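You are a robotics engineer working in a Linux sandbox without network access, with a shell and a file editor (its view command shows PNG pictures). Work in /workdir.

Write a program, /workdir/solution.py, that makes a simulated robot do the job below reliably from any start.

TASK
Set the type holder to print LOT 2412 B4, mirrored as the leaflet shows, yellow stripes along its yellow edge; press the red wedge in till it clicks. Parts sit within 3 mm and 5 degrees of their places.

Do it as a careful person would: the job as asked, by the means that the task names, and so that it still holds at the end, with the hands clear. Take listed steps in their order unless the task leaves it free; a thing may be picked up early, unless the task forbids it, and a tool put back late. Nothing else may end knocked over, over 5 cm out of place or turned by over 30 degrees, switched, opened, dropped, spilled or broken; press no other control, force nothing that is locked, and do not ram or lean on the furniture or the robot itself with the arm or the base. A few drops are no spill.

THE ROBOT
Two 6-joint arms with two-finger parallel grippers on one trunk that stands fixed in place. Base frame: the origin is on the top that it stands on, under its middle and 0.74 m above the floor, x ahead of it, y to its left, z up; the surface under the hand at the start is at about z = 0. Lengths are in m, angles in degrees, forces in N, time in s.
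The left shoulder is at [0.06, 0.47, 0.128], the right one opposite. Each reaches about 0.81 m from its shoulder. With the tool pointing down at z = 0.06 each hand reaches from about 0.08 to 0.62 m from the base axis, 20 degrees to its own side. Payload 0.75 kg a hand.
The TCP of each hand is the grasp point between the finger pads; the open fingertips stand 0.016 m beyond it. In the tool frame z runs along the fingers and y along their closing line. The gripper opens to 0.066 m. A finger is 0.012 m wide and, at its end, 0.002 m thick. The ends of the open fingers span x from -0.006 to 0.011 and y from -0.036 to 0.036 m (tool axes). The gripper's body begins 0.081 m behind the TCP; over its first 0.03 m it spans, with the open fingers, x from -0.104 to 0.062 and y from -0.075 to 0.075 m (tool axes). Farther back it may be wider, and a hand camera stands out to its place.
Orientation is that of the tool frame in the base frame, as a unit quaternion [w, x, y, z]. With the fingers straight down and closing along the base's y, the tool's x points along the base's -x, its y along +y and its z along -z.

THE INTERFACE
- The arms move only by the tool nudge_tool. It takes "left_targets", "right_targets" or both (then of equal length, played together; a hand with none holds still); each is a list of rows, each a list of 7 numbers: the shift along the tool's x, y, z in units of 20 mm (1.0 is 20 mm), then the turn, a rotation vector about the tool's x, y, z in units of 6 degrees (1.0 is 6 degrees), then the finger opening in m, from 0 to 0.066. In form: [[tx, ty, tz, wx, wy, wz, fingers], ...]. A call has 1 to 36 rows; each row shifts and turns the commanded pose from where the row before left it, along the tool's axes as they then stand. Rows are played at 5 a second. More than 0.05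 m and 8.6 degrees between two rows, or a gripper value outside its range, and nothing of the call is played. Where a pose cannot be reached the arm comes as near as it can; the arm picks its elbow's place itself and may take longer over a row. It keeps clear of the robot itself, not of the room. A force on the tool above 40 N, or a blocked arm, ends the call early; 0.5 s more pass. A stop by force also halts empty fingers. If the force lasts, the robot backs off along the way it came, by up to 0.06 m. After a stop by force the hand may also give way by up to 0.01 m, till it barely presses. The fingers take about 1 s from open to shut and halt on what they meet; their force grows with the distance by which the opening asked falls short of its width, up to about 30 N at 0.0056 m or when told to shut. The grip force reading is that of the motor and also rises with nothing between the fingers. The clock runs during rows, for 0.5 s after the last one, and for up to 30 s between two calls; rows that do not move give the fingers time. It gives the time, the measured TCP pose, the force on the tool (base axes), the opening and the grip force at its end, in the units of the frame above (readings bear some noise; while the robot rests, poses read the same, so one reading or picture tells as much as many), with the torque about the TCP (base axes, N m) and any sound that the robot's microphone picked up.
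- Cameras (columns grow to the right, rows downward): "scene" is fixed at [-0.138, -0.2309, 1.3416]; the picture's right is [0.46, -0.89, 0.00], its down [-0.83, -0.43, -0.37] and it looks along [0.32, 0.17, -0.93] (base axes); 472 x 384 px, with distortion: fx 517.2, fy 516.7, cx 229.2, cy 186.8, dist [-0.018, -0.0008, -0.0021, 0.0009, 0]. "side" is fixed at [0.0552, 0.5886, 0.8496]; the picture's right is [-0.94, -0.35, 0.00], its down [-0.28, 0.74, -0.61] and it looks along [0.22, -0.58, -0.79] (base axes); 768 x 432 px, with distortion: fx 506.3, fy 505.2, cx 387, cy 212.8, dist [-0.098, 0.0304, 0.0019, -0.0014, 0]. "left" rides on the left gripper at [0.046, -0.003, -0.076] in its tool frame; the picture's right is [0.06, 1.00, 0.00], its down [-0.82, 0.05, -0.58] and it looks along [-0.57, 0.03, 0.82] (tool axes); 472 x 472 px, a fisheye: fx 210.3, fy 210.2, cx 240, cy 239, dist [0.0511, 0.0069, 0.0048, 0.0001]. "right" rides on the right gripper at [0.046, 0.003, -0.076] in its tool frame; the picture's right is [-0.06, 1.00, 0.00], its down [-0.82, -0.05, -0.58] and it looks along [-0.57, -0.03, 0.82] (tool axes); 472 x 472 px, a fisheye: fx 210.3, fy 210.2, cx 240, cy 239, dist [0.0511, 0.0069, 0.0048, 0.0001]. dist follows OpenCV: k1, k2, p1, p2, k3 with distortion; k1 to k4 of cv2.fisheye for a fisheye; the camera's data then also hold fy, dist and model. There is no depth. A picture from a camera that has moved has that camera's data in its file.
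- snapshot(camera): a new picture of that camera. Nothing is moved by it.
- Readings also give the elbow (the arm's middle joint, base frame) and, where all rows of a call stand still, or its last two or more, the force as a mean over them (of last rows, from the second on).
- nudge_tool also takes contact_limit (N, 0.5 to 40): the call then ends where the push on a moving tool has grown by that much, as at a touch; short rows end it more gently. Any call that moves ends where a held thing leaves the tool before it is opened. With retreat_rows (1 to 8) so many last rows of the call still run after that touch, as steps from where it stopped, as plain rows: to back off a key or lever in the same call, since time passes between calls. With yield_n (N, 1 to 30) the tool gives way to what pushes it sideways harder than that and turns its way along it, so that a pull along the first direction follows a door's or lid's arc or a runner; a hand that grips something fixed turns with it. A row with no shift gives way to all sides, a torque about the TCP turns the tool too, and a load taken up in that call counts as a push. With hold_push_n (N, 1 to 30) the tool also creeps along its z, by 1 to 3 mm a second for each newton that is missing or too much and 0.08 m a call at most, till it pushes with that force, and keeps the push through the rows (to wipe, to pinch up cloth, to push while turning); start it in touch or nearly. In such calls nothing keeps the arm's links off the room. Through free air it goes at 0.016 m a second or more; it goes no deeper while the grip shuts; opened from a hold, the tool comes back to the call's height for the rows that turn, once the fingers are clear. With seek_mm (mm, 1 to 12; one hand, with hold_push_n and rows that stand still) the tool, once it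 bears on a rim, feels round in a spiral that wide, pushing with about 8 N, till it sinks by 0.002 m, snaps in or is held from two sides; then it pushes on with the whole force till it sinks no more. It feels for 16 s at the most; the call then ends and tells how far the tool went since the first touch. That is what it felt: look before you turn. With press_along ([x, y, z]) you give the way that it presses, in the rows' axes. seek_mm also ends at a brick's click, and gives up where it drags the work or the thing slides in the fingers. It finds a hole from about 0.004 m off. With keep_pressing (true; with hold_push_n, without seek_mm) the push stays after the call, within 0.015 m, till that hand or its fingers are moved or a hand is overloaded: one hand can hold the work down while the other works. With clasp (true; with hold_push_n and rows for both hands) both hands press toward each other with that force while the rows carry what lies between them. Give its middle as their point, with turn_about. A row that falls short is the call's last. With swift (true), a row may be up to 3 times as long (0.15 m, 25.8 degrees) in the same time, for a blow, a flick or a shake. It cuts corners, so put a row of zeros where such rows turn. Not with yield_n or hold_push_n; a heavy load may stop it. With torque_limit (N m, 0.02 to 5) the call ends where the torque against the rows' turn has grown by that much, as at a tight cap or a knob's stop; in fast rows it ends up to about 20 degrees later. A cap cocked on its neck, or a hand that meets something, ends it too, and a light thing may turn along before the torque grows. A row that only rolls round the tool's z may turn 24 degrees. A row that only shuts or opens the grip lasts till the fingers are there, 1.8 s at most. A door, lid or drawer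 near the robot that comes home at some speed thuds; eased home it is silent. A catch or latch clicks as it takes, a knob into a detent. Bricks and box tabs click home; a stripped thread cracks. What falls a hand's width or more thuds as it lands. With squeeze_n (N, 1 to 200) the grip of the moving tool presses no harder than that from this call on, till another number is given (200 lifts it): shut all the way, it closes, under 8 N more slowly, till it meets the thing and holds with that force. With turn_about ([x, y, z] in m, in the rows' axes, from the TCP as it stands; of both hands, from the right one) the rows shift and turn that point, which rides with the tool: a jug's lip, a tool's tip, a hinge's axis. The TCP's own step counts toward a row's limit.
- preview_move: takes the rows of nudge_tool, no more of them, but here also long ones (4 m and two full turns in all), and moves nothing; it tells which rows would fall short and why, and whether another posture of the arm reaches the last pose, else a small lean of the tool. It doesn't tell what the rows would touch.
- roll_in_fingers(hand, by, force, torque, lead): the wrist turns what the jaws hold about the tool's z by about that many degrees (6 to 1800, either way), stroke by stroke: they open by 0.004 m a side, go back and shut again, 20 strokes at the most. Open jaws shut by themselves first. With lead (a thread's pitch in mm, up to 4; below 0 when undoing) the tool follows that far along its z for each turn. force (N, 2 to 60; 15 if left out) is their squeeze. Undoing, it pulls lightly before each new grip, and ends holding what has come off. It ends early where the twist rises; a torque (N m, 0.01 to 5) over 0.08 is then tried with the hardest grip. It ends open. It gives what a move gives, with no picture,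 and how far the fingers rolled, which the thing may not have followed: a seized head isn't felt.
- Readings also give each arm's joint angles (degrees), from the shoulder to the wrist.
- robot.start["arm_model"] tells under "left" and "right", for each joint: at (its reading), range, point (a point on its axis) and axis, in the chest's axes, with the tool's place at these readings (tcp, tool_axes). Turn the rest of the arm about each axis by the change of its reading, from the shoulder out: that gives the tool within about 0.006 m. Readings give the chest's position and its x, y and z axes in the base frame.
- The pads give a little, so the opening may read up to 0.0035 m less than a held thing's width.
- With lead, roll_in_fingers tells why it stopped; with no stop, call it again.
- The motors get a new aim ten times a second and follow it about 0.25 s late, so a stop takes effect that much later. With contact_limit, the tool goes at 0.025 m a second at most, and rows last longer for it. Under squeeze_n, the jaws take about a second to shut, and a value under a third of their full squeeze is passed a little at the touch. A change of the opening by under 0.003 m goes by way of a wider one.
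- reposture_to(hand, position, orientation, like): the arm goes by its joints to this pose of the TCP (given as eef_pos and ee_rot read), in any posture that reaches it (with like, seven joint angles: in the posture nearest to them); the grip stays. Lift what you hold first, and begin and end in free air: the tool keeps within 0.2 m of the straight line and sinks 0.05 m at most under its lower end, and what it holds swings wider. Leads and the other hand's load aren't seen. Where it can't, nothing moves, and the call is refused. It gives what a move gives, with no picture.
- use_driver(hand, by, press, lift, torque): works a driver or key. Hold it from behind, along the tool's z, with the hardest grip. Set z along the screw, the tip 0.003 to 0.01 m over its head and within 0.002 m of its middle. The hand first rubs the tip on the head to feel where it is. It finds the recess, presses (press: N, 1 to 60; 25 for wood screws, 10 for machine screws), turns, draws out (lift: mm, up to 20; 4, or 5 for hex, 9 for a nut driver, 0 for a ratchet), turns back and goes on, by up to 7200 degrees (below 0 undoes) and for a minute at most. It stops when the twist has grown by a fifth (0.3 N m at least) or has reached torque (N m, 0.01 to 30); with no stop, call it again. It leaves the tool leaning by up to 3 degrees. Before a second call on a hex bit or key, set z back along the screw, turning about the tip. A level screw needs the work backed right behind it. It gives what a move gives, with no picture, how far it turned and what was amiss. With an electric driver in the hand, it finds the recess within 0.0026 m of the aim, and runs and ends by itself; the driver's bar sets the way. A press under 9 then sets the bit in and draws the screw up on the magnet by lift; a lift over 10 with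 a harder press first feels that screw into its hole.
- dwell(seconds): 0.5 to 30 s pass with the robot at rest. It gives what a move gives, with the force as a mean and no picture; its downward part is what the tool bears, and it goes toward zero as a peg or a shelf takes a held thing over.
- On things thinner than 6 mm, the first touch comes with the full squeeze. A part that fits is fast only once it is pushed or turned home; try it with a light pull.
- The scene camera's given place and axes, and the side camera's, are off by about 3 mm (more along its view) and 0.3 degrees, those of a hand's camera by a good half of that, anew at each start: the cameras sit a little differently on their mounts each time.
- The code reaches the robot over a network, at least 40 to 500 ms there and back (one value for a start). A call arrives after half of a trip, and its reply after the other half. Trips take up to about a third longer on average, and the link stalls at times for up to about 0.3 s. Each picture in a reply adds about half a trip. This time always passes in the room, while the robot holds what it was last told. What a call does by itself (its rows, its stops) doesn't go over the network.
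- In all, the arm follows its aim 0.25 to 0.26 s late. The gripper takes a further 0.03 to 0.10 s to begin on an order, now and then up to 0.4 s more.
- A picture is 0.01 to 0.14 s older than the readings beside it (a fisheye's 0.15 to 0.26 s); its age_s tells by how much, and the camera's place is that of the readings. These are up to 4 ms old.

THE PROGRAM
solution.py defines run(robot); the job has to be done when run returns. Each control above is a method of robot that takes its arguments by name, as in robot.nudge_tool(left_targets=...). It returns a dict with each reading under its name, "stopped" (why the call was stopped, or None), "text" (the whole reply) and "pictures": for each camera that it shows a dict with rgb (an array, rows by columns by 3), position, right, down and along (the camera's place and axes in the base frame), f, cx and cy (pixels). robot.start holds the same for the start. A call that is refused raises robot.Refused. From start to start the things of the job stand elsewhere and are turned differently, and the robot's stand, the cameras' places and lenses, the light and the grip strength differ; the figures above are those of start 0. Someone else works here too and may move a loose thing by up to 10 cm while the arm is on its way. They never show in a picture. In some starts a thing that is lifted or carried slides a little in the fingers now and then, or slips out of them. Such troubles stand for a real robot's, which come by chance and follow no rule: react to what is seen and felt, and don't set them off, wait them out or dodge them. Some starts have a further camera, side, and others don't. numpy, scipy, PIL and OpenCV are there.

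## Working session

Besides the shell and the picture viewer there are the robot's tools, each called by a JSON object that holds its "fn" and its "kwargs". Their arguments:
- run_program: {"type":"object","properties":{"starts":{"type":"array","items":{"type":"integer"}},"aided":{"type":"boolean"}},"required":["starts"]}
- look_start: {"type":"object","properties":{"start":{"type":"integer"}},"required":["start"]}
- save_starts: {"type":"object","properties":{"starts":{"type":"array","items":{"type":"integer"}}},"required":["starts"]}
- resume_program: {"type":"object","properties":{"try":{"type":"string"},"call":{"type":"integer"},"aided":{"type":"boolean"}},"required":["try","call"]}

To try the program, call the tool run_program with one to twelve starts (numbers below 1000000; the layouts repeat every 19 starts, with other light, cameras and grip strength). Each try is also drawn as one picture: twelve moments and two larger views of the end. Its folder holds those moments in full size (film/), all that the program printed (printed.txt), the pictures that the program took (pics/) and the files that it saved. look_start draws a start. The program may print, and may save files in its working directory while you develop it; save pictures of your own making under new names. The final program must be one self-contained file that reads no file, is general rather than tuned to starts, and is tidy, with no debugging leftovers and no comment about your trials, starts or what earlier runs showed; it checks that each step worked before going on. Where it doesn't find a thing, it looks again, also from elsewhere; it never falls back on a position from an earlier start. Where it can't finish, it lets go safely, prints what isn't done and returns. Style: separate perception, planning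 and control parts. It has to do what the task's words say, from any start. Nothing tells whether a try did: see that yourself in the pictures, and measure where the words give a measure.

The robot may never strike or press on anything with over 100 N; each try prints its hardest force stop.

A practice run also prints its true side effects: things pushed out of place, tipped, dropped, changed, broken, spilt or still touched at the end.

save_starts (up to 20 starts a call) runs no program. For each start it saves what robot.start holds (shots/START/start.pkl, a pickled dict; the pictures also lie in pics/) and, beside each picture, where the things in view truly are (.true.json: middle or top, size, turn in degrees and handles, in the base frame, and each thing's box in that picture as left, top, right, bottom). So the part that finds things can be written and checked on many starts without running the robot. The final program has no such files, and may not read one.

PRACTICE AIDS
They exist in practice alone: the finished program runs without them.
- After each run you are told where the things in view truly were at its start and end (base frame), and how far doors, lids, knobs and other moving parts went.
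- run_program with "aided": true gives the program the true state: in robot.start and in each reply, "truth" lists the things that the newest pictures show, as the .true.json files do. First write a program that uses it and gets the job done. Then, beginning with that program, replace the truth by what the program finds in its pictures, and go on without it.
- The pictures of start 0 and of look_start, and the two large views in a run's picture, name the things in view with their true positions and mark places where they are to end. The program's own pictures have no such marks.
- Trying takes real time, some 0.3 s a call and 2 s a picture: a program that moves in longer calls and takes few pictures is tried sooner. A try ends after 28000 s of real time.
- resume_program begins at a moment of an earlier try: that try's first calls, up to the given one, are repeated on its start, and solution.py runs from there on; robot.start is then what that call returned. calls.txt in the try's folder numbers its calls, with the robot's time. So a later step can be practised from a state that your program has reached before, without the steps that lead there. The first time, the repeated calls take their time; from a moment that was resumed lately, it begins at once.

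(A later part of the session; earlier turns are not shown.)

```bash
cd /workdir; cat src/a_geom.py src/b_arm.py src/c_looks.py
```

```text
import copy
import itertools
import math
from dataclasses import dataclass, field, replace

import cv2
import numpy as np
from scipy.spatial.transform import Rotation

MM = 1e-3
DEG = np.pi / 180
X, Y, Z = np.eye(3)
IDENTITY = np.eye(4)


# ---------------------------------------------------------------- geometry

def turn(vector):
    """Rotation matrix of a rotation vector."""
    return cv2.Rodrigues(np.asarray(vector, float))[0]


def turn_vector(matrix):
    """Rotation vector of a rotation matrix."""
    (a, b, c), (d, e, f), (g, h, i) = matrix.tolist()
    sine, cosine = math.hypot(h - f, c - g, d - b) / 2, (a + e + i - 1) / 2
    if cosine < -0.9:
        return Rotation.from_matrix(matrix).as_rotvec()
    return np.array([h - f, c - g, d - b]) * (math.atan2(sine, cosine) / max(2 * sine, 1e-12))


def frame(rotation=None, position=(0, 0, 0)):
    pose = IDENTITY.copy()
    if rotation is not None:
        pose[:3, :3] = rotation
    pose[:3, 3] = position
    return pose


def flat_frame(x, y, z, yaw):
    return frame(turn(Z * yaw), (x, y, z))


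def inverse(pose):
    return frame(pose[:3, :3].T, -pose[:3, :3].T @ pose[:3, 3])


def apply(pose, points):
    return np.asarray(points) @ pose[:3, :3].T + pose[:3, 3]


def stepped(pose, step):
    """The pose shifted (first three numbers) and turned (last three) in its own axes."""
    return pose @ frame(turn(step[3:]), step[:3])


def difference(a, b):
    """The step that leads from pose a to pose b."""
    d = inverse(a) @ b
    return np.concatenate([d[:3, 3], turn_vector(d[:3, :3])])


def moved(pose, shift):
    """The pose shifted in the outer axes."""
    return frame(pose[:3, :3], pose[:3, 3] + shift)


def skew(v):
    return np.array([[0, -v[2], v[1]], [v[2], 0, -v[0]], [-v[1], v[0], 0]])


def step_map(pose):
    """Matrix that turns a step of a frame into the step of `pose`, which rides on it."""
    matrix = np.zeros((6, 6))
    matrix[:3, :3] = matrix[3:, 3:] = pose[:3, :3].T
    matrix[:3, 3:] = -pose[:3, :3].T @ skew(pose[:3, 3])
    return matrix


def wrap(angle):
    return (angle + np.pi) % (2 * np.pi) - np.pi


def heading(vector):
    return np.arctan2(vector[1], vector[0])


def unit(vector):
    return vector / np.maximum(np.linalg.norm(vector, axis=-1, keepdims=True), 1e-12)


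def apart(a, b):
    """Level distance between two poses."""
    return math.hypot(a[0, 3] - b[0, 3], a[1, 3] - b[1, 3])


def spread(shift, angle):
    """Covariance of a step, from its deviations in mm and degrees."""
    return np.diag(np.r_[np.ones(3) * shift * MM, np.ones(3) * angle * DEG] ** 2)


@dataclass
class Box:
    pose: np.ndarray
    half: np.ndarray

    def holds(self, points, margin=0.0):
        return (np.abs(apply(inverse(self.pose), points)) <= self.half + margin).all(-1)

    def hides(self, eye, points, margin=0.0):
        """Whether the lines from the eye to the points pass through the box."""
        back = inverse(self.pose)
        start = apply(back, eye)
        way = apply(back, points) - start
        way[np.abs(way) < 1e-9] = 1e-9
        reach = np.sign(way) * (self.half + margin)
        enter, leave = ((-reach - start) / way).max(-1), ((reach - start) / way).min(-1)
        return (enter < leave) & (enter < 1) & (leave > 0)

    def corners(self):
        return apply(self.pose, np.array(list(itertools.product((-1, 1), repeat=3))) * self.half)

    def placed(self, pose):
        return Box(pose @ self.pose, self.half)


def span(low, high):
    """The box between two corners, given in mm."""
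    low, high = np.array(low) * MM, np.array(high) * MM
    return Box(frame(None, (low + high) / 2), np.abs(high - low) / 2)


def gaps(first, second):
    """Widest gap along any separating axis, between each box of one list and each of another."""
    a, b = np.array([box.pose for box in first])[:, None], np.array([box.pose for box in second])[None]
    own, other = np.broadcast_arrays(a[..., :3, :3].swapaxes(-1, -2), b[..., :3, :3].swapaxes(-1, -2))
    crossed = np.cross(own[..., :, None, :], other[..., None, :, :]).reshape(len(first), len(second), 9, 3)
    axes = np.concatenate([own, other, unit(crossed)], 2)
    extent = np.abs(axes @ own.swapaxes(-1, -2)) @ np.array([box.half for box in first])[:, None, :, None] \
        + np.abs(axes @ other.swapaxes(-1, -2)) @ np.array([box.half for box in second])[None, :, :, None]
    gap = np.abs(axes @ (a - b)[..., :3, 3:]) - extent
    return np.where(extent > 1e-6, gap, -np.inf).max((2, 3))


# ---------------------------------------------------------------- arm model

PAD = np.array([3.5, 0, 12]) * MM


class Kinematics:
    """An arm's nominal chain, and the errors by which the real arm departs from it.

    The errors are six joint offsets, a step of the arm's foot and a step of the hand camera on its mount.
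    `mend` corrects what they left unexplained in the newest picture.
    """

    ERROR_SPREAD = np.r_[[2.5 * DEG] * 6, [6 * MM] * 3, [1 * DEG] * 3, [2 * MM] * 3, [0.25 * DEG] * 3]
    UPPER_ARM, FOREARM, HAND, ELBOW_CRANK = 0.306, 0.3, 0.2, 11.3 * DEG

    def __init__(self, start, hand):
        model, chest, used = start["arm_model"][hand], np.array(start["chest position"]), [0, 1, 3, 4, 5, 6]
        self.home = np.radians(model["at"])[used]
        self.limits = np.radians(model["range"])[used]
        self.points = np.array(model["point"])[used] + chest
        self.axes = unit(np.array(model["axis"])[used])
        self.shoulder = self.points[1]
        self.tool = frame(Rotation.from_matrix(np.array(model["tool_axes"]).T).as_matrix(), model["tcp"] + chest)
        self.mount = inverse(self.tool) @ camera_frame(start["pictures"][hand])
        self.errors, self.mend = np.zeros(18), IDENTITY

    def chain(self, joints):
        """The nominal tool pose, and a point and an axis for each joint."""
        link, points, axes = np.eye(4), [], []
        for point, axis, angle in zip(self.points, self.axes, joints - self.home):
            points.append(apply(link, point))
            axes.append(link[:3, :3] @ axis)
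            rotation = turn(axis * angle)
            link = link @ frame(rotation, point - rotation @ point)
        return link @ self.tool, np.array(points), np.array(axes)

    def nominal(self, joints):
        return self.chain(joints)[0]

    def jacobian(self, joints):
        """Shift and turn of the tool in base axes for each joint."""
        pose, points, axes = self.chain(joints)
        return np.vstack([np.cross(axes, pose[:3, 3] - points).T, axes.T])

    def nominal_joints(self, pose, joints):
        """The joint angles near the given ones for a nominal tool pose, or None."""
        joints = np.array(joints, float)
        for _ in range(25):
            now, points, axes = self.chain(joints)
            miss = np.r_[pose[:3, 3] - now[:3, 3], self.HAND * turn_vector(pose[:3, :3] @ now[:3, :3].T)]
            if np.linalg.norm(miss) < 1e-5:
                return joints
            slope = np.vstack([np.cross(axes, now[:3, 3] - points).T, self.HAND * axes.T])
            step = np.linalg.solve(slope.T @ slope + 1e-6 * np.eye(6), slope.T @ miss)
            joints += step * min(1, 0.4 / np.abs(step).max())
        return None

    def foot(self):
        rotation = turn(self.errors[9:12])
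        return frame(rotation, self.points[0] - rotation @ self.points[0] + self.errors[6:9])

    def camera_mount(self):
        return stepped(self.mount, self.errors[12:])

    def pose(self, joints):
        """Where the tool truly is at these joint readings."""
        return self.mend @ self.foot() @ self.nominal(joints + self.errors[:6])

    def elbow(self, joints):
        return apply(self.foot(), self.chain(joints + self.errors[:6])[1][2])

    def camera(self, joints):
        """Where the camera truly is, and the step that each error gives it."""
        tool, points, axes = self.chain(joints + self.errors[:6])
        camera = tool @ self.camera_mount()
        pivots, axes = np.vstack([points, [self.points[0]] * 3]), np.vstack([axes, np.eye(3)])
        turns = np.hstack([np.cross(axes, camera[:3, 3] - pivots) @ camera[:3, :3], axes @ camera[:3, :3]])
        shifts = np.hstack([camera[:3, :3], np.zeros((3, 3))])
        return self.foot() @ camera, np.vstack([turns[:6], shifts, turns[6:], np.eye(6)]).T

    def joints_for(self, pose):
        """The joint readings at which the tool truly has this pose, elbow up, or None."""
        pose = inverse(self.mend @ self.foot()) @ pose
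        wrist = apply(pose, -self.HAND * Z) - self.shoulder
        span = np.linalg.norm(wrist)
        if not 0.12 < span < 0.597:
            return None
        a, b, sign = self.UPPER_ARM, self.FOREARM, self.axes[0, 2]
        lean = np.arctan2(np.hypot(*wrist[:2]), wrist[2]) - np.arccos((a * a + span * span - b * b) / (2 * a * span))
        bend = np.pi - np.arccos((a * a + b * b - span * span) / (2 * a * b))
        roll = wrap(heading(wrist) - heading(pose[:3, 1]) + np.pi / 2)
        seed = [sign * heading(wrist), lean - self.ELBOW_CRANK, bend + self.ELBOW_CRANK, 0, np.pi - lean - bend, sign * roll]
        joints = self.nominal_joints(pose, seed)
        if joints is None:
            return None
        joints = wrap(joints - self.errors[:6])
        inside = (joints > self.limits[:, 0] + 4 * DEG) & (joints < self.limits[:, 1] - 4 * DEG)
        return joints if inside.all() and joints[4] > 12 * DEG else None


def camera_frame(picture):
    axes = np.array([picture["right"], picture["down"], picture["along"]]).T
    return frame(Rotation.from_matrix(axes).as_matrix(), picture["position"])


# ---------------------------------------------------------------- perception: what the things look like

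DARK, YELLOW, RED, LIGHT, ANY, UNSEEN = range(6)
TINTS = np.array([[-0.3, -0.5, -0.2], [0.5, 0.5, -1.0], [1.0, -1.0, 0.0]], np.float32)

GLYPHS = "LOTB1243578"
LETTERING = ("""
.+#+.......... .....+##++.... .++++++++++++. +####+++++.... .....+##+..... ....++##++.... ..............
+###+......... ...########... +############+ ###########+.. ...+#####..... ...########... .......####+..
+###+......... ..##########.. +############+ ############+. ..#######..... ..##########.. ......#####+..
+###+......... .+####++####+. .++++####+++.. ####....+###+. .+#######..... .+####++####+. .....+#####+..
+###+......... .###+....+###. .....+###..... ####.....####. .###+####..... .####....####. .....######+..
+###+......... +###......###+ .....####..... ####.....###+. .+...####..... .++++....####. ....#######+..
####+......... +###......+### .....+###..... ####....+###+. .....####..... ........+###+. ...+###.###+..
####+......... ###+......+### .....+###..... ###########+.. .....####..... ........####+. ...###..###+..
####+......... ###+.......### .....+###..... ###########+.. .....####..... .......####+.. ..+##+..###+..
####+......... ###+.......### .....+###..... ############+. .....####..... ......#####... .+###...###+..
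####+......... ###+......+### .....+###..... ####.....+###. .....####..... ....+#####.... .###....###+..
####+......... +##+......+##+ .....+###..... ####......###+ .....####..... ...+####+..... +###...+###+..
####+......... +###......###+ .....+###..... ####......#### .....####..... ..+####+...... +############+
#####......... .###+....+###. .....+###..... ####......###+ .....####..... ..####+....... +############+
+#####+++++#+. .+####++####+. .....+###..... ####+++++####+ ....+####..... .+####+++++++. .++++++#####+.
+############# ..#########+.. .....+###..... ############+. .###########+. .############. ........###...
+############# ...+######+... .....+###..... ###########+.. .############. .############. ........###...
.++++++++++++. .....+#++..... ......+++..... ++++++++++.... .+##########+. .+########+++. ........+#+...
""", """
.....++++..... ..+++++++++... .+##########+. ....++##++....
...########... .+##########.. .############. ..+########+..
..##########.. .+#########+.. .############. ..##########..
.+####++####+. .+###+........ ....+++++###+. .+###+..+###+.
.+###...+###+. .####......... ........+###.. .+###....###+.
.........###+. .####......... ........###+.. .+###....###+.
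........####.. .########+.... .......####... ..###+..+###..
......+####+.. .##########... ......+###+... ..+########+..
.....######... .###########.. ......####.... ...########...
.....######+.. .+###+.+####+. .....+###+.... ..##########..
......++####.. .........####. .....####..... .+###...+####.
.........####. .........####. ....+###+..... .###+....+###.
..++.....####. .........####. ....+###...... .###+....+###.
.####....####. .###+...+####. ....####...... .####....####.
.#####++####+. .#####++####+. ....####...... .#####++#####.
..##########.. .+#########+.. ...+####...... ..##########..
...########+.. ..+#######+... ...+###+...... ...########...
....++##++.... ....+++++..... ....+++....... .....++++.....
""")
FACES = np.concatenate([
    np.array([[[".+#".index(c) / 2 for c in word[::-1]] for word in line.split()] for line in block.strip().split("\n")])
    for block in LETTERING], axis=1).transpose(0, 2, 1)
FACE_CELL = 1.5 * MM
FACE_YAWS = np.arange(36) * 10 * DEG


def turned_faces():
    """For each yaw, on a square of cells: each glyph's lightness, then the stripe's yellowness; and the face's cells."""
    stripe = np.pad(np.ones((4, 14, 1)), ((22, 0), (0, 0), (0, 0)))
    layers = np.dstack([np.pad(FACES, ((2, 6), (0, 0), (0, 0))) + 0.8 * stripe, stripe])
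    layers = np.dstack([cv2.GaussianBlur(layers, (0, 0), 1.3), np.ones((26, 14))]).astype(np.float32)
    x, y = np.meshgrid(*[np.arange(-10, 11) * FACE_CELL / MM] * 2)
    patterns, covers = [], []
    for cos, sin in zip(np.cos(FACE_YAWS), np.sin(FACE_YAWS)):
        cells = cv2.remap(layers, np.float32(6.5 + cos * x + sin * y), np.float32(12.7 + sin * x - cos * y), cv2.INTER_NEAREST)
        cells = cells.reshape(x.size, -1).T
        cells, cover = cells[:-1], cells[-1]
        cells = (cells - cells.sum(1, keepdims=True) / cover.sum()) * cover
        patterns.append(unit(cells))
        covers.append(cover)
    return np.array(patterns), np.array(covers)


FACE_PATTERNS, FACE_COVERS = turned_faces()


class Form:
    """A box in one way of resting, with sample points on its edges. Its frame lies in the middle of its foot."""

    def __init__(self, kind, rest, size, outline, crease=UNSEEN, pitch=5 * MM, grazed=0.04):
        self.kind, self.rest, self.size, self.pitch, self.grazed = kind, rest, np.array(size) * MM, pitch, grazed
        self.middle, self.directed, self.rows = Z * self.size[2] / 2, False, []
        halves = np.diag(self.size / 2)
        self.add_face(2 * self.middle, halves[0], halves[1], Z, outline, crease)
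        for axis, sign in itertools.product((0, 1), (-1, 1)):
            self.add_face(self.middle + sign * halves[axis], halves[1 - axis], halves[2], sign * unit(halves[axis]), outline, UNSEEN)

    def add_face(self, middle, first, second, normal, outline, crease, marking=False):
        for out, along in (first, second), (-first, second), (second, first), (-second, first):
            length = 2 * np.linalg.norm(along)
            count = max(2, round(length / self.pitch))
            for share in ((np.arange(count) + 0.5) / count * 2 - 1) * max(0.3, 1 - 2 * MM / length):
                beyond = normal if marking else unit(out)
                self.rows.append((middle + out + share * along, unit(along), unit(out), normal, beyond, outline, crease, marking))
        self.tabulate()

    def tabulate(self):
        self.points, self.along, self.out, self.normal, self.beyond, self.outline, self.crease, self.marking = map(np.array, zip(*self.rows))

    def handled(self, height, sections):
        """Adds a dark round handle along y, from the radius at each of some places."""
        for (y, radius), angle, side in itertools.product(sections, np.arange(-8, 9) * 20 * DEG, (-10 * DEG, 10 * DEG)):
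            out, own, other = (turn(Y * (angle + more)) @ Z for more in (0, side, -side))
            self.rows.append(((Y * y + Z * height + out * radius) * MM, Y, out, own, other, DARK, UNSEEN, False))
        self.tabulate()
        return self

    def marked(self, y, size, tint):
        """Adds a rectangle on the top. A marking off the middle tells the form's two ends apart."""
        self.add_face(2 * self.middle + Y * y * MM, X * size[0] / 2 * MM, Y * size[1] / 2 * MM, Z, tint, tint, True)
        self.directed |= y != 0
        return self

    def only_along(self, axis):
        """The form with none but the edges that run along an axis."""
        form = copy.copy(self)
        form.rows = [row for row in self.rows if abs(row[1] @ axis) > 0.5]
        form.tabulate()
        return form

    def edges_from(self, eye):
        """The samples that show from this point, and the tint by which each stands out. A grazed face mirrors the ground."""
        sight = unit(eye - self.points)
        own, other = (sight * self.normal).sum(1), (sight * self.beyond).sum(1)
        tint = np.where(other < 0.04, self.outline, self.crease)
        index = np.nonzero((own > self.grazed) & (tint != UNSEEN))[0]
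        return index, tint[index]

    def box(self, pose):
        return Box(pose @ frame(None, self.middle), self.size / 2)


def resting_sizes(size):
    """A piece standing, on its side and on its end. In the last two its top faces along the form's x."""
    across, along, up = size
    return [("upright", size), ("side", (up, along, across)), ("end", (up, across, along))]


TYPE_SIZE = (15.6, 27.6, 20.4)
FORMS = {
    "type": [Form("type", "upright", TYPE_SIZE, DARK)]
    + [Form("type", rest, size, DARK, ANY, grazed=0.45) for rest, size in resting_sizes(TYPE_SIZE)[1:] + [("down", TYPE_SIZE)]],
    "space": [Form("space", rest, size, ANY, ANY) for rest, size in resting_sizes((9.4, 27.2, 17.8))],
    "wedge": [Form("wedge", rest, size, RED) for rest, size in resting_sizes((15.4, 27.4, 24.4))],
}
STRIPE_Y = -11.1
FORMS["type"][0].marked(STRIPE_Y, (14.5, 4.1), YELLOW)
HOLDER = Form("holder", "upright", (205.4, 52.4, 21.8), ANY, ANY, 9 * MM).marked(-21.4, (182, 5.1), YELLOW).marked(0, (182.6, 29.6), DARK)
HOLDER.handled(10.4, [(33, 3.6), (40, 3.6), (56, 7.5), (65, 7.7), (74, 7.9), (83, 8.15), (92, 8.4)])
HOLDER_SIDES, HOLDER_ENDS = HOLDER.only_along(X), HOLDER.only_along(Y)
FLOOR, RIM = 14 * MM, 22 * MM


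def upright_form(label):
    return FORMS.get(label, FORMS["type"])[0]


LEAFLET_FACE = frame(turn(X * 60 * DEG))
LEAFLET_PRINT = np.float32([[".-+#".index(c) for c in line] for line in """
.---------+--..--.-------...
.----..-----..---.----.-....
........--...------.......-.
.....-.....-.........--.....
..-..+...----++...------....
.-++++--.----++-..----+++-..
..+++++#--------..-----+++..
....------...--...-...-----.
-...------.......--.....---.
.....+..........-.........-.
.---+#-....------....-++.--.
.--+++++-..--++++--..++++++-
.----++++..-++++++-..++++++-
.....-----...---------------
-.......+-....+.....-.--....
........----..+.......--....
....--..--##+#++--....--....
....+++++-++#####+-++++++++.
....-++++-..---+++.+#++++++.
----------------------------
""".split()])
```

```bash
cd /workdir; cat src/d_sight.py src/f_map.py
```

```text
# ---------------------------------------------------------------- perception: one picture

def contrasts(change):
    """A change of the three tints, as the five ways in which an edge can stand out."""
    return np.concatenate([change, -change[..., :1], np.linalg.norm(change, axis=-1, keepdims=True)], -1)


def brightness(tints):
    return np.maximum(25 - tints[..., DARK], 10)


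class View:
    """A picture, and the pose from which it is believed to have been taken."""

    def __init__(self, picture, pose, doubt=(3 * MM, 0.3 * DEG), mount=None, width=None):
        self.tints = cv2.GaussianBlur(picture["rgb"].astype(np.float32), (0, 0), 0.6) @ TINTS.T
        self.focal, self.middle = np.array([picture["f"], picture["fy"]]), np.array([picture["cx"], picture["cy"]])
        self.lens, self.fisheye = picture["dist"], picture["model"] == "fisheye"
        self.pose, self.doubt, self.screens, self.load = pose, doubt, [], None
        self.fingers = None if mount is None else finger_outline(mount, width)

    @property
    def eye(self):
        return self.pose[:3, 3]

    def pixels(self, points):
        x, y, z = np.moveaxis(apply(inverse(self.pose), points), -1, 0)
        if self.fisheye:
            off = np.maximum(np.hypot(x, y), 1e-9)
            angle = np.arctan2(off, z)
            scale = angle / off * np.polyval(np.r_[self.lens[::-1], 1], angle * angle)
            return np.stack([x * scale, y * scale], -1) * self.focal + self.middle
        k1, k2, p1, p2, k3 = self.lens
        x, y = np.clip(np.stack([x, y]) / np.maximum(z, 1e-3), -1.2, 1.2)
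        square = x * x + y * y
        scale = np.polyval([k3, k2, k1, 1], square) + 2 * (p1 * y + p2 * x)
        return np.stack([x * scale + p2 * square, y * scale + p1 * square], -1) * self.focal + self.middle

    def frames(self, points, pixels=None):
        """Whether the points lie in the picture, clear of the hand and of what it holds."""
        pixels = self.pixels(points) if pixels is None else pixels
        shown = ((pixels > 4) & (pixels < np.array(self.tints.shape[1::-1]) - 5)).all(-1)
        if self.fingers is not None:
            shown &= np.linalg.norm(pixels - self.middle, axis=-1) < 1.17 * self.focal[0]
            shown &= ~behind_fingers(unit(apply(inverse(self.pose), points)), self.fingers)
        if self.load is not None:
            shown &= ~self.load.placed(self.pose).hides(self.eye, points, 1.5 * MM)
        return shown

    def shows(self, points, pixels=None, screens=()):
        """Whether the points lie in the picture with nothing known in front of them."""
        shown = self.frames(points, pixels)
        for box in self.screens + list(screens):
            shown &= ~box.hides(self.eye, points, 1.2 * MM)
        return shown

    def sample(self, pixels):
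        flat = pixels.reshape(-1, pixels.shape[-2], 2).astype(np.float32)
        tints = cv2.remap(self.tints, flat, None, cv2.INTER_CUBIC, borderMode=cv2.BORDER_REPLICATE)
        return tints.reshape(pixels.shape[:-1] + (3,))

    def flatten(self, middle, count, cell, screens=()):
        """The picture on a level grid round a point: tints, where they are known, and the grid's points."""
        steps = np.arange(-count, count + 1) * cell
        points = middle + np.stack(np.meshgrid(steps, steps, [0.0]), -1)[:, :, 0]
        pixels = self.pixels(points)
        return self.sample(pixels), self.shows(points, pixels, screens), points


def finger_outline(mount, width):
    """Planes through the camera, in its axes, that bound what each finger hides."""
    corners = np.array([(-1, 0, 15), (-24.8, 6.3, -53), (8.5, 0, 15.5), (12.5, 17, -17), (20, 20, -35), (20, 60, -35), (0, 20, -40)])
    planes = []
    for side in (-1, 1):
        rays = apply(inverse(mount), (corners * MM + Y * width / 2) * (1, side, 1))
        normals = unit(np.cross(rays[[0, 2, 2, 4]], rays[[1, 3, 0, 5]]))
        planes.append(normals * np.sign(normals @ rays[6])[:, None])
    return np.vstack(planes + [-mount[2, :3] - 0.25 * mount[0, :3]])


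def behind_fingers(rays, planes):
    within = np.moveaxis(rays @ planes.T > -0.8 * DEG, -1, 0)
    return np.any([inner & (outer & tip | knuckle) for inner, outer, tip, knuckle in (within[:4], within[4:8])], 0) | within[8]


@dataclass(eq=False)
class Sighting:
    """A form fitted to a picture. `seen` and `weight` tell what the picture alone says of its pose to the camera."""
    form: Form
    pose: np.ndarray
    seen: np.ndarray
    weight: np.ndarray
    support: float
    weakest: float
    marked: float
    shown: float
    distance: float
    reading: np.ndarray = None
    merit: float = 0.0
    faced: bool = False

    def turn_round(self):
        """Swaps the two ends of a form that looks the same either way."""
        half = frame(turn(Z * np.pi))
        self.pose, self.seen = self.pose @ half, self.seen @ half
        self.weight = step_map(half) @ self.weight @ step_map(half).T


def coarse_poses(view, forms, middle, reach, cell, screens=(), yaw_step=10 * DEG):
    """For each form, the score and pose at which its edges best match the picture round a point on its level."""
    level = middle[2] + forms[0].size[2]
    margin = int((max(np.linalg.norm(form.size) for form in forms) * 0.55 + 0.016) / cell)
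    leeway = int(reach / cell)
    tints, known, _ = view.flatten(np.r_[middle[:2], level], margin + leeway, cell, screens)
    scale = cv2.GaussianBlur(brightness(tints), (0, 0), 3)[..., None] * 8
    dx, dy = cv2.Sobel(tints, -1, 1, 0) / scale, cv2.Sobel(tints, -1, 0, 1) / scale
    ways = np.arange(16) * np.pi / 8
    inward = np.stack([contrasts(-np.float32(np.cos(way)) * dx - np.float32(np.sin(way)) * dy) for way in ways])
    inward = np.maximum(inward - 0.5 * np.abs(np.roll(inward, 4, 0)), 0)
    maps = np.where(known[..., None], inward / (inward + 0.06), np.float32(0.2)).transpose(0, 3, 1, 2)
    windows = np.lib.stride_tricks.sliding_window_view(np.ascontiguousarray(maps), (2 * leeway + 1,) * 2, (2, 3))
    results = []
    for form in forms:
        best = -1, None
        for yaw in np.arange(0, np.pi * (1 + form.directed) - 1e-6, yaw_step):
            pose = flat_frame(*middle, yaw)
            index, tint = form.edges_from(apply(inverse(pose), view.eye))
            ends = apply(pose, form.points[index] + 1e-4 * np.stack([0 * form.out[index], form.along[index], form.out[index]]))
            flat = (view.eye + (ends - view.eye) * (level - view.eye[2]) / (ends[..., 2:] - view.eye[2]))[..., :2]
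            normal = (flat[1] - flat[0])[:, ::-1] * (1, -1)
            normal *= np.sign((normal * (flat[2] - flat[0])).sum(1))[:, None]
            way = np.round(heading(normal.T) / ways[1]).astype(int) % 16
            column, row = np.clip(np.round((flat[0] - middle[:2]) / cell).astype(int) + margin, 0, 2 * margin).T
            share = np.where(tint == YELLOW, 1.5, 1.0).astype(np.float32)
            score = np.tensordot(share / share.sum(), windows[way, tint, row, column], 1)
            if score.max() > best[0]:
                row, column = np.unravel_index(score.argmax(), score.shape)
                best = score.max(), moved(pose, np.array([column - leeway, row - leeway, 0]) * cell)
        results.append(best)
    return results


def coarse_faces(view, middle, reach):
    """Scores and poses of the two upright types, turned differently, whose faces best match the picture round a point."""
    leeway = int(reach / FACE_CELL)
    tints = view.flatten(middle + Z * TYPE_SIZE[2] * MM, 10 + leeway, FACE_CELL)[0]
    strokes = cv2.morphologyEx(tints[..., :2] * np.float32([-1, 1]), cv2.MORPH_TOPHAT, cv2.getStructuringElement(cv2.MORPH_ELLIPSE, (9, 9)))
    windows = np.lib.stride_tricks.sliding_window_view(strokes, (21, 21), (0, 1)).reshape(-1, 2, 21 * 21).swapaxes(0, 1).copy()
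    count = FACE_COVERS.sum(1)
    scatter = np.sqrt(np.maximum(windows ** 2 @ FACE_COVERS.T - (windows @ FACE_COVERS.T) ** 2 / count, 0) + 16 * count)
    glyph = (windows[0] @ FACE_PATTERNS[:, :-1].reshape(-1, 21 * 21).T).reshape(-1, len(FACE_YAWS), len(GLYPHS)).max(2)
    match = (glyph / scatter[0] + windows[1] @ FACE_PATTERNS[:, -1].T / scatter[1]) / 2
    for _ in range(2):
        row, column, yaw = np.unravel_index(match.argmax(), (2 * leeway + 1, 2 * leeway + 1, len(FACE_YAWS)))
        yield match.max(), flat_frame(*middle + np.array([column - leeway, row - leeway, 0]) * FACE_CELL, FACE_YAWS[yaw])
        match[:, np.abs(wrap(FACE_YAWS - FACE_YAWS[yaw])) < 45 * DEG] = 0


def fit_edges(view, form, guess, doubt, widest=3, screens=()):
    """Fits a form's edges to the picture, from a guess off by about `doubt` (a step) or `widest` pixels. May give None.

    Two more unknowns take up how far blur and glare shift the outline and the markings outward.
    """
    prior = np.diag(1 / np.r_[doubt, 0.5, 0.5] ** 2)
    pose, swell = guess, np.zeros(2)
    for reach in np.round(2 * np.r_[np.geomspace(widest, 1.5, 4 + (widest > 4)), 1.5]) / 2:
        index, tint = form.edges_from(apply(inverse(pose), view.eye))
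        points = apply(pose, form.points[index])
        pixels = view.pixels(points + 1e-5 * np.vstack([np.zeros(3), pose[:3, :3].T])[:, None])
        shown = view.shows(points, pixels[0], screens)
        if shown.sum() < 8:
            return None
        index, tint, pixels = index[shown], tint[shown], pixels[:, shown]
        slope = (pixels[1:] - pixels[0]).transpose(1, 2, 0) / 1e-5
        normal = unit(np.einsum("nij,nj->ni", slope, form.along[index]))[:, ::-1] * (1, -1)
        slope = np.einsum("ni,nij->nj", normal, slope)
        sign = np.sign((slope * form.out[index]).sum(1))[:, None]
        normal, slope = normal * sign, slope * sign
        group = np.stack([~form.marking[index], tint == YELLOW], 1)
        miss, strength = edge_offsets(view, pixels[0] + (group @ swell)[:, None] * normal, normal, tint, reach)
        on_ground = apply(pose, form.points[index])[:, 2] < pose[2, 3] + MM
        weight = np.where(on_ground, 0.25, 1) * strength / (1 + (miss / (0.3 * reach)) ** 2) / 0.4 ** 2
        rows = np.hstack([slope, np.cross(form.points[index], slope), group])
        matrix, pull = rows.T @ (rows * weight[:, None]), rows.T @ (weight * miss)
        step = np.linalg.solve(matrix + prior, pull - prior @ np.r_[difference(guess, pose), swell])
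        last, pose, swell = pose, stepped(pose, step[:6]), swell + step[6:]
    pull[6:] -= prior[6:, 6:] @ (swell - step[6:])
    drop = matrix[:6, 6:] @ np.linalg.inv(matrix[6:, 6:] + prior[6:, 6:])
    weight = matrix[:6, :6] - drop @ matrix[6:, :6] + np.linalg.inv(spread(100, 30))
    seen = inverse(view.pose) @ stepped(last, np.linalg.solve(weight, pull[:6] - drop @ pull[6:]))
    hits = strength * np.exp(-0.5 * (miss / 0.8) ** 2)
    quarter = np.round(heading(normal.T) / (np.pi / 2)) % 4
    weakest = min(hits[quarter == k].mean() for k in set(quarter) if (quarter == k).sum() > max(1, len(hits) / 14))
    marked = hits[tint == YELLOW].sum() / max((tint == YELLOW).sum(), 6)
    return Sighting(form, pose, seen, weight, hits.mean(), weakest, marked, shown.mean(), np.linalg.norm(pose[:3, 3] - view.eye))


def edge_offsets(view, pixels, normals, tint, reach):
    """How far out from each pixel the nearest clear edge lies, and how clear it is (0 to 1)."""
    steps = np.arange(-reach - 1, reach + 1.01, 0.5)
    tints = view.sample(pixels[:, None] + steps[:, None] * normals[:, None])
    each = np.arange(len(pixels))
    fall = contrasts(tints[:, :-2] - tints[:, 2:])[each, :, tint]
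    peak = (fall[:, 1:-1] >= fall[:, :-2]) & (fall[:, 1:-1] > fall[:, 2:])
    best = np.argmax(peak * fall[:, 1:-1] * np.exp(-0.5 * (steps[2:-2] / reach) ** 2), 1)
    before, top, after = (fall[each, best + k] for k in range(3))
    offset = steps[best + 2] + 0.25 * np.clip((before - after) / np.minimum(before - 2 * top + after, -1e-6), -1, 1)
    strength = peak[each, best] * np.maximum(top - 2, 0) / brightness(tints).mean(1)
    return offset, strength / (strength + 0.03)


def read_face(view, face, leeway=(1, 1), screens=()):
    """How well each glyph matches a type's face (frame in its middle), with the best match's shift. None if it is hidden."""
    face = face @ frame(None, 1.1 * MM * Z)
    corners = apply(face, np.array([(0, 0, 0), (1, 0, 0), (0, 1, 0)]) * MM)
    shifts = np.array(list(itertools.product(*(np.arange(-most, most + 0.01, 0.5) for most in leeway), [0.0])))
    grid = np.stack(np.meshgrid(np.arange(14) - 6.5, 11.7 - np.arange(20), [0.0]), -1).reshape(-1, 3)
    shown = view.shows(apply(face, grid * MM), None, screens)
    if shown.mean() < 0.8:
        return None
    pixels = view.pixels(corners)
    blur = 1 / np.linalg.norm(pixels[1:] - pixels[0], axis=1)
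    faces = cv2.GaussianBlur(np.pad(FACES, ((4, 4), (3, 3), (0, 0))), (0, 0), blur[0], None, blur[1])[3:-3, 3:-3]
    light = -view.sample(view.pixels(apply(face, (grid[shown] + shifts[:, None]) * MM)))[..., DARK]
    faces = faces.reshape(-1, len(GLYPHS))[shown].T
    match = unit(light - light.mean(1, keepdims=True)) @ unit(faces - faces.mean(1, keepdims=True)).T
    return match.max(0), shifts[match.argmax(0)] * MM


def colours(view, points):
    """Brightness, yellowness and redness at those of the points that show."""
    tints = view.sample(view.pixels(points))[view.shows(points)]
    return np.c_[brightness(tints), tints[:, 1:] / brightness(tints)[:, None]]


def face_colours(view, form, pose):
    """The colours on each face that shows, by the axis of its normal, and on the ground round the form."""
    eye, grid = apply(inverse(pose), view.eye), np.array(list(itertools.product((-1, -0.5, 0, 0.5, 1), repeat=3)))
    faces = {}
    for axis, normal in enumerate(np.diag(np.sign(eye))):
        points = (0.6 * grid[grid[:, axis] == 0] + normal) * form.size / 2 + form.middle
        if unit(eye - points.mean(0)) @ normal > 0.25:
            faces[axis] = colours(view, apply(pose, points))
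    ring = grid[(grid[:, 2] == 0) & (np.abs(grid).max(1) == 1)] * (form.size / 2 + 9 * MM)
    ring = ring[~form.box(IDENTITY).hides(eye, ring, 2 * MM)]
    return {axis: face for axis, face in faces.items() if len(face) > 8}, colours(view, apply(pose, ring))


# ---------------------------------------------------------------- perception: map and calibration

LEVEL = [0, 1, 2, 5]


@dataclass(eq=False)
class Thing:
    """Something that rests level. `pose` is the mean of all pictures, `latest` what the newest one says."""
    form: Form
    pose: np.ndarray
    anchor: np.ndarray
    doubt: np.ndarray
    latest: np.ndarray
    reading: np.ndarray = None
    faced: bool = False
    clarity: float = 0.0
    view: View = None
    misses: int = 0

    @classmethod
    def at(cls, sighting, level, leeway):
        """A thing as first sighted, whose foot is within about `leeway` of a level."""
        pose = flat_frame(*sighting.pose[:2, 3], level, heading(sighting.pose[:3, 0]))
        return cls(sighting.form, pose, pose, np.array([0.1, 0.1, leeway, 1]), pose)

    def note(self, sighting, view):
        """Counts a sighting in. Near pictures weigh far more in the reading of the glyph."""
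        self.view, self.misses, self.clarity = view, 0, max(self.clarity, sighting.merit / sighting.distance)
        self.faced |= sighting.faced
        if sighting.reading is not None:
            weighted = sighting.reading * (0.2 / sighting.distance) ** 4
            self.reading = weighted if self.reading is None else self.reading + weighted

    @property
    def label(self):
        if self.form.kind != "type":
            return self.form.kind
        return None if self.reading is None else GLYPHS[self.reading.argmax()]

    @property
    def box(self):
        return self.form.box(self.latest)


@dataclass(eq=False)
class Look:
    """A hand camera's picture in the calibration. `slip` is what the arm's model leaves unexplained."""
    model: Kinematics
    joints: np.ndarray
    slip: np.ndarray = field(default_factory=lambda: np.zeros(6))
    ties: list = field(default_factory=list)

    def camera(self):
        return stepped(self.model.camera(self.joints)[0], self.slip)


class Calibration:
    """Finds the arms' errors and the things' places that best agree with all pictures."""

    SLIP = spread(0.4, 0.12)

    def __init__(self, models):
        self.looks = []
        self.index = {model: np.arange(18) + 18 * k for k, model in enumerate(models)}
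        self.models = models
        self.covariance = np.diag(np.tile(Kinematics.ERROR_SPREAD, len(models)) ** 2)

    def doubt(self, look):
        """Deviation of the camera's height and of its tilt, as the model tells them."""
        camera, slope = look.model.camera(look.joints)
        slope, index = np.kron(np.eye(2), camera[:3, :3]) @ slope, self.index[look.model]
        variance = np.diag(slope @ self.covariance[np.ix_(index, index)] @ slope.T + self.SLIP)
        return np.sqrt(variance[2]), np.sqrt(variance[3:5].mean())

    @staticmethod
    def noise(sighting):
        floor = spread(0.15, 0.1) if sighting.form is HOLDER else spread(0.2 + 1.5 * sighting.distance, 1)
        return np.linalg.inv(sighting.weight) + floor

    def agrees(self, look, thing, sighting):
        """Whether a sighting can be of this thing, unmoved."""
        camera, slope = look.model.camera(look.joints)
        relative = inverse(camera) @ thing.pose
        miss, lever = difference(sighting.seen, relative), -step_map(relative)
        rows, index, scatter = lever @ slope, self.index[look.model], lever @ self.SLIP @ lever.T + self.noise(sighting)
        if thing in self.index:
            rows, index = np.hstack([rows, np.eye(6)[:, LEVEL]]), np.r_[index, self.index[thing]]
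        else:
            scatter[LEVEL, LEVEL] += thing.doubt ** 2
        scatter += rows @ self.covariance[np.ix_(index, index)] @ rows.T
        scatter += spread(0.6, 0.5) if thing.form is HOLDER else spread(1.2, 2.5)
        return miss @ np.linalg.solve(scatter, miss) < 25

    def tie(self, look, thing, sighting):
        if not look.ties:
            self.looks = self.looks[:30] + self.looks[30:][-60:] + [look]
        look.ties.append([thing, sighting.seen, np.linalg.inv(self.noise(sighting)), True])

    def solve(self, rounds):
        things = list(dict.fromkeys(tie[0] for look in self.looks for tie in look.ties))
        self.index, size = {model: self.index[model] for model in self.models}, 18 * len(self.models)
        for items, count in (things, 4), (self.looks, 6):
            self.index.update({item: size + count * k + np.arange(count) for k, item in enumerate(items)})
            size += count * len(items)
        for _ in range(rounds):
            matrix, pull = self.equations(things, size)
            step = -np.linalg.solve(matrix, pull)
            for model in self.models:
                model.errors = model.errors + step[self.index[model]]
            for look in self.looks:
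                look.slip = look.slip + step[self.index[look]]
            for thing in things:
                thing.pose = stepped(thing.pose, np.eye(6)[:, LEVEL] @ step[self.index[thing]])
        self.covariance = np.linalg.inv(matrix)

    def equations(self, things, size):
        """Normal equations. A tie counts less the worse it fits, but in full the first time."""
        matrix, pull = np.zeros((size, size)), np.zeros(size)
        priors = [(model, model.errors, Kinematics.ERROR_SPREAD ** 2) for model in self.models]
        priors += [(look, look.slip, np.diag(self.SLIP)) for look in self.looks]
        priors += [(thing, difference(thing.anchor, thing.pose)[LEVEL], thing.doubt ** 2) for thing in things]
        for item, miss, variance in priors:
            matrix[self.index[item], self.index[item]] = 1 / variance
            pull[self.index[item]] = miss / variance
        for look in self.looks:
            camera, slope = look.model.camera(look.joints)
            back, slope = inverse(stepped(camera, look.slip)), np.hstack([slope, np.eye(6)])
            for tie in look.ties:
                thing, seen, weight, fresh = tie
                relative = back @ thing.pose
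                miss = difference(seen, relative)
                weight, tie[3] = weight if fresh else weight / (1 + miss @ weight @ miss / 12), False
                rows = np.hstack([-step_map(relative) @ slope, np.eye(6)[:, LEVEL]])
                index = np.concatenate([self.index[look.model], self.index[look], self.index[thing]])
                matrix[index[:, None], index] += rows.T @ weight @ rows
                pull[index] += rows.T @ weight @ miss
        return matrix, pull


def levelled(sighting, camera, near):
    """The pose at the height of `near` and without tilt that best agrees with a sighting."""
    free = [0, 1, 5]
    miss = difference(camera @ sighting.seen, near)
    matrix = sighting.weight[np.ix_(free, free)] + np.diag(1 / np.array([0.7 * MM, 0.7 * MM, 1 * DEG]) ** 2)
    x, y, yaw = -np.linalg.solve(matrix, (sighting.weight @ miss)[free])
    return near @ flat_frame(x, y, 0, yaw)
```

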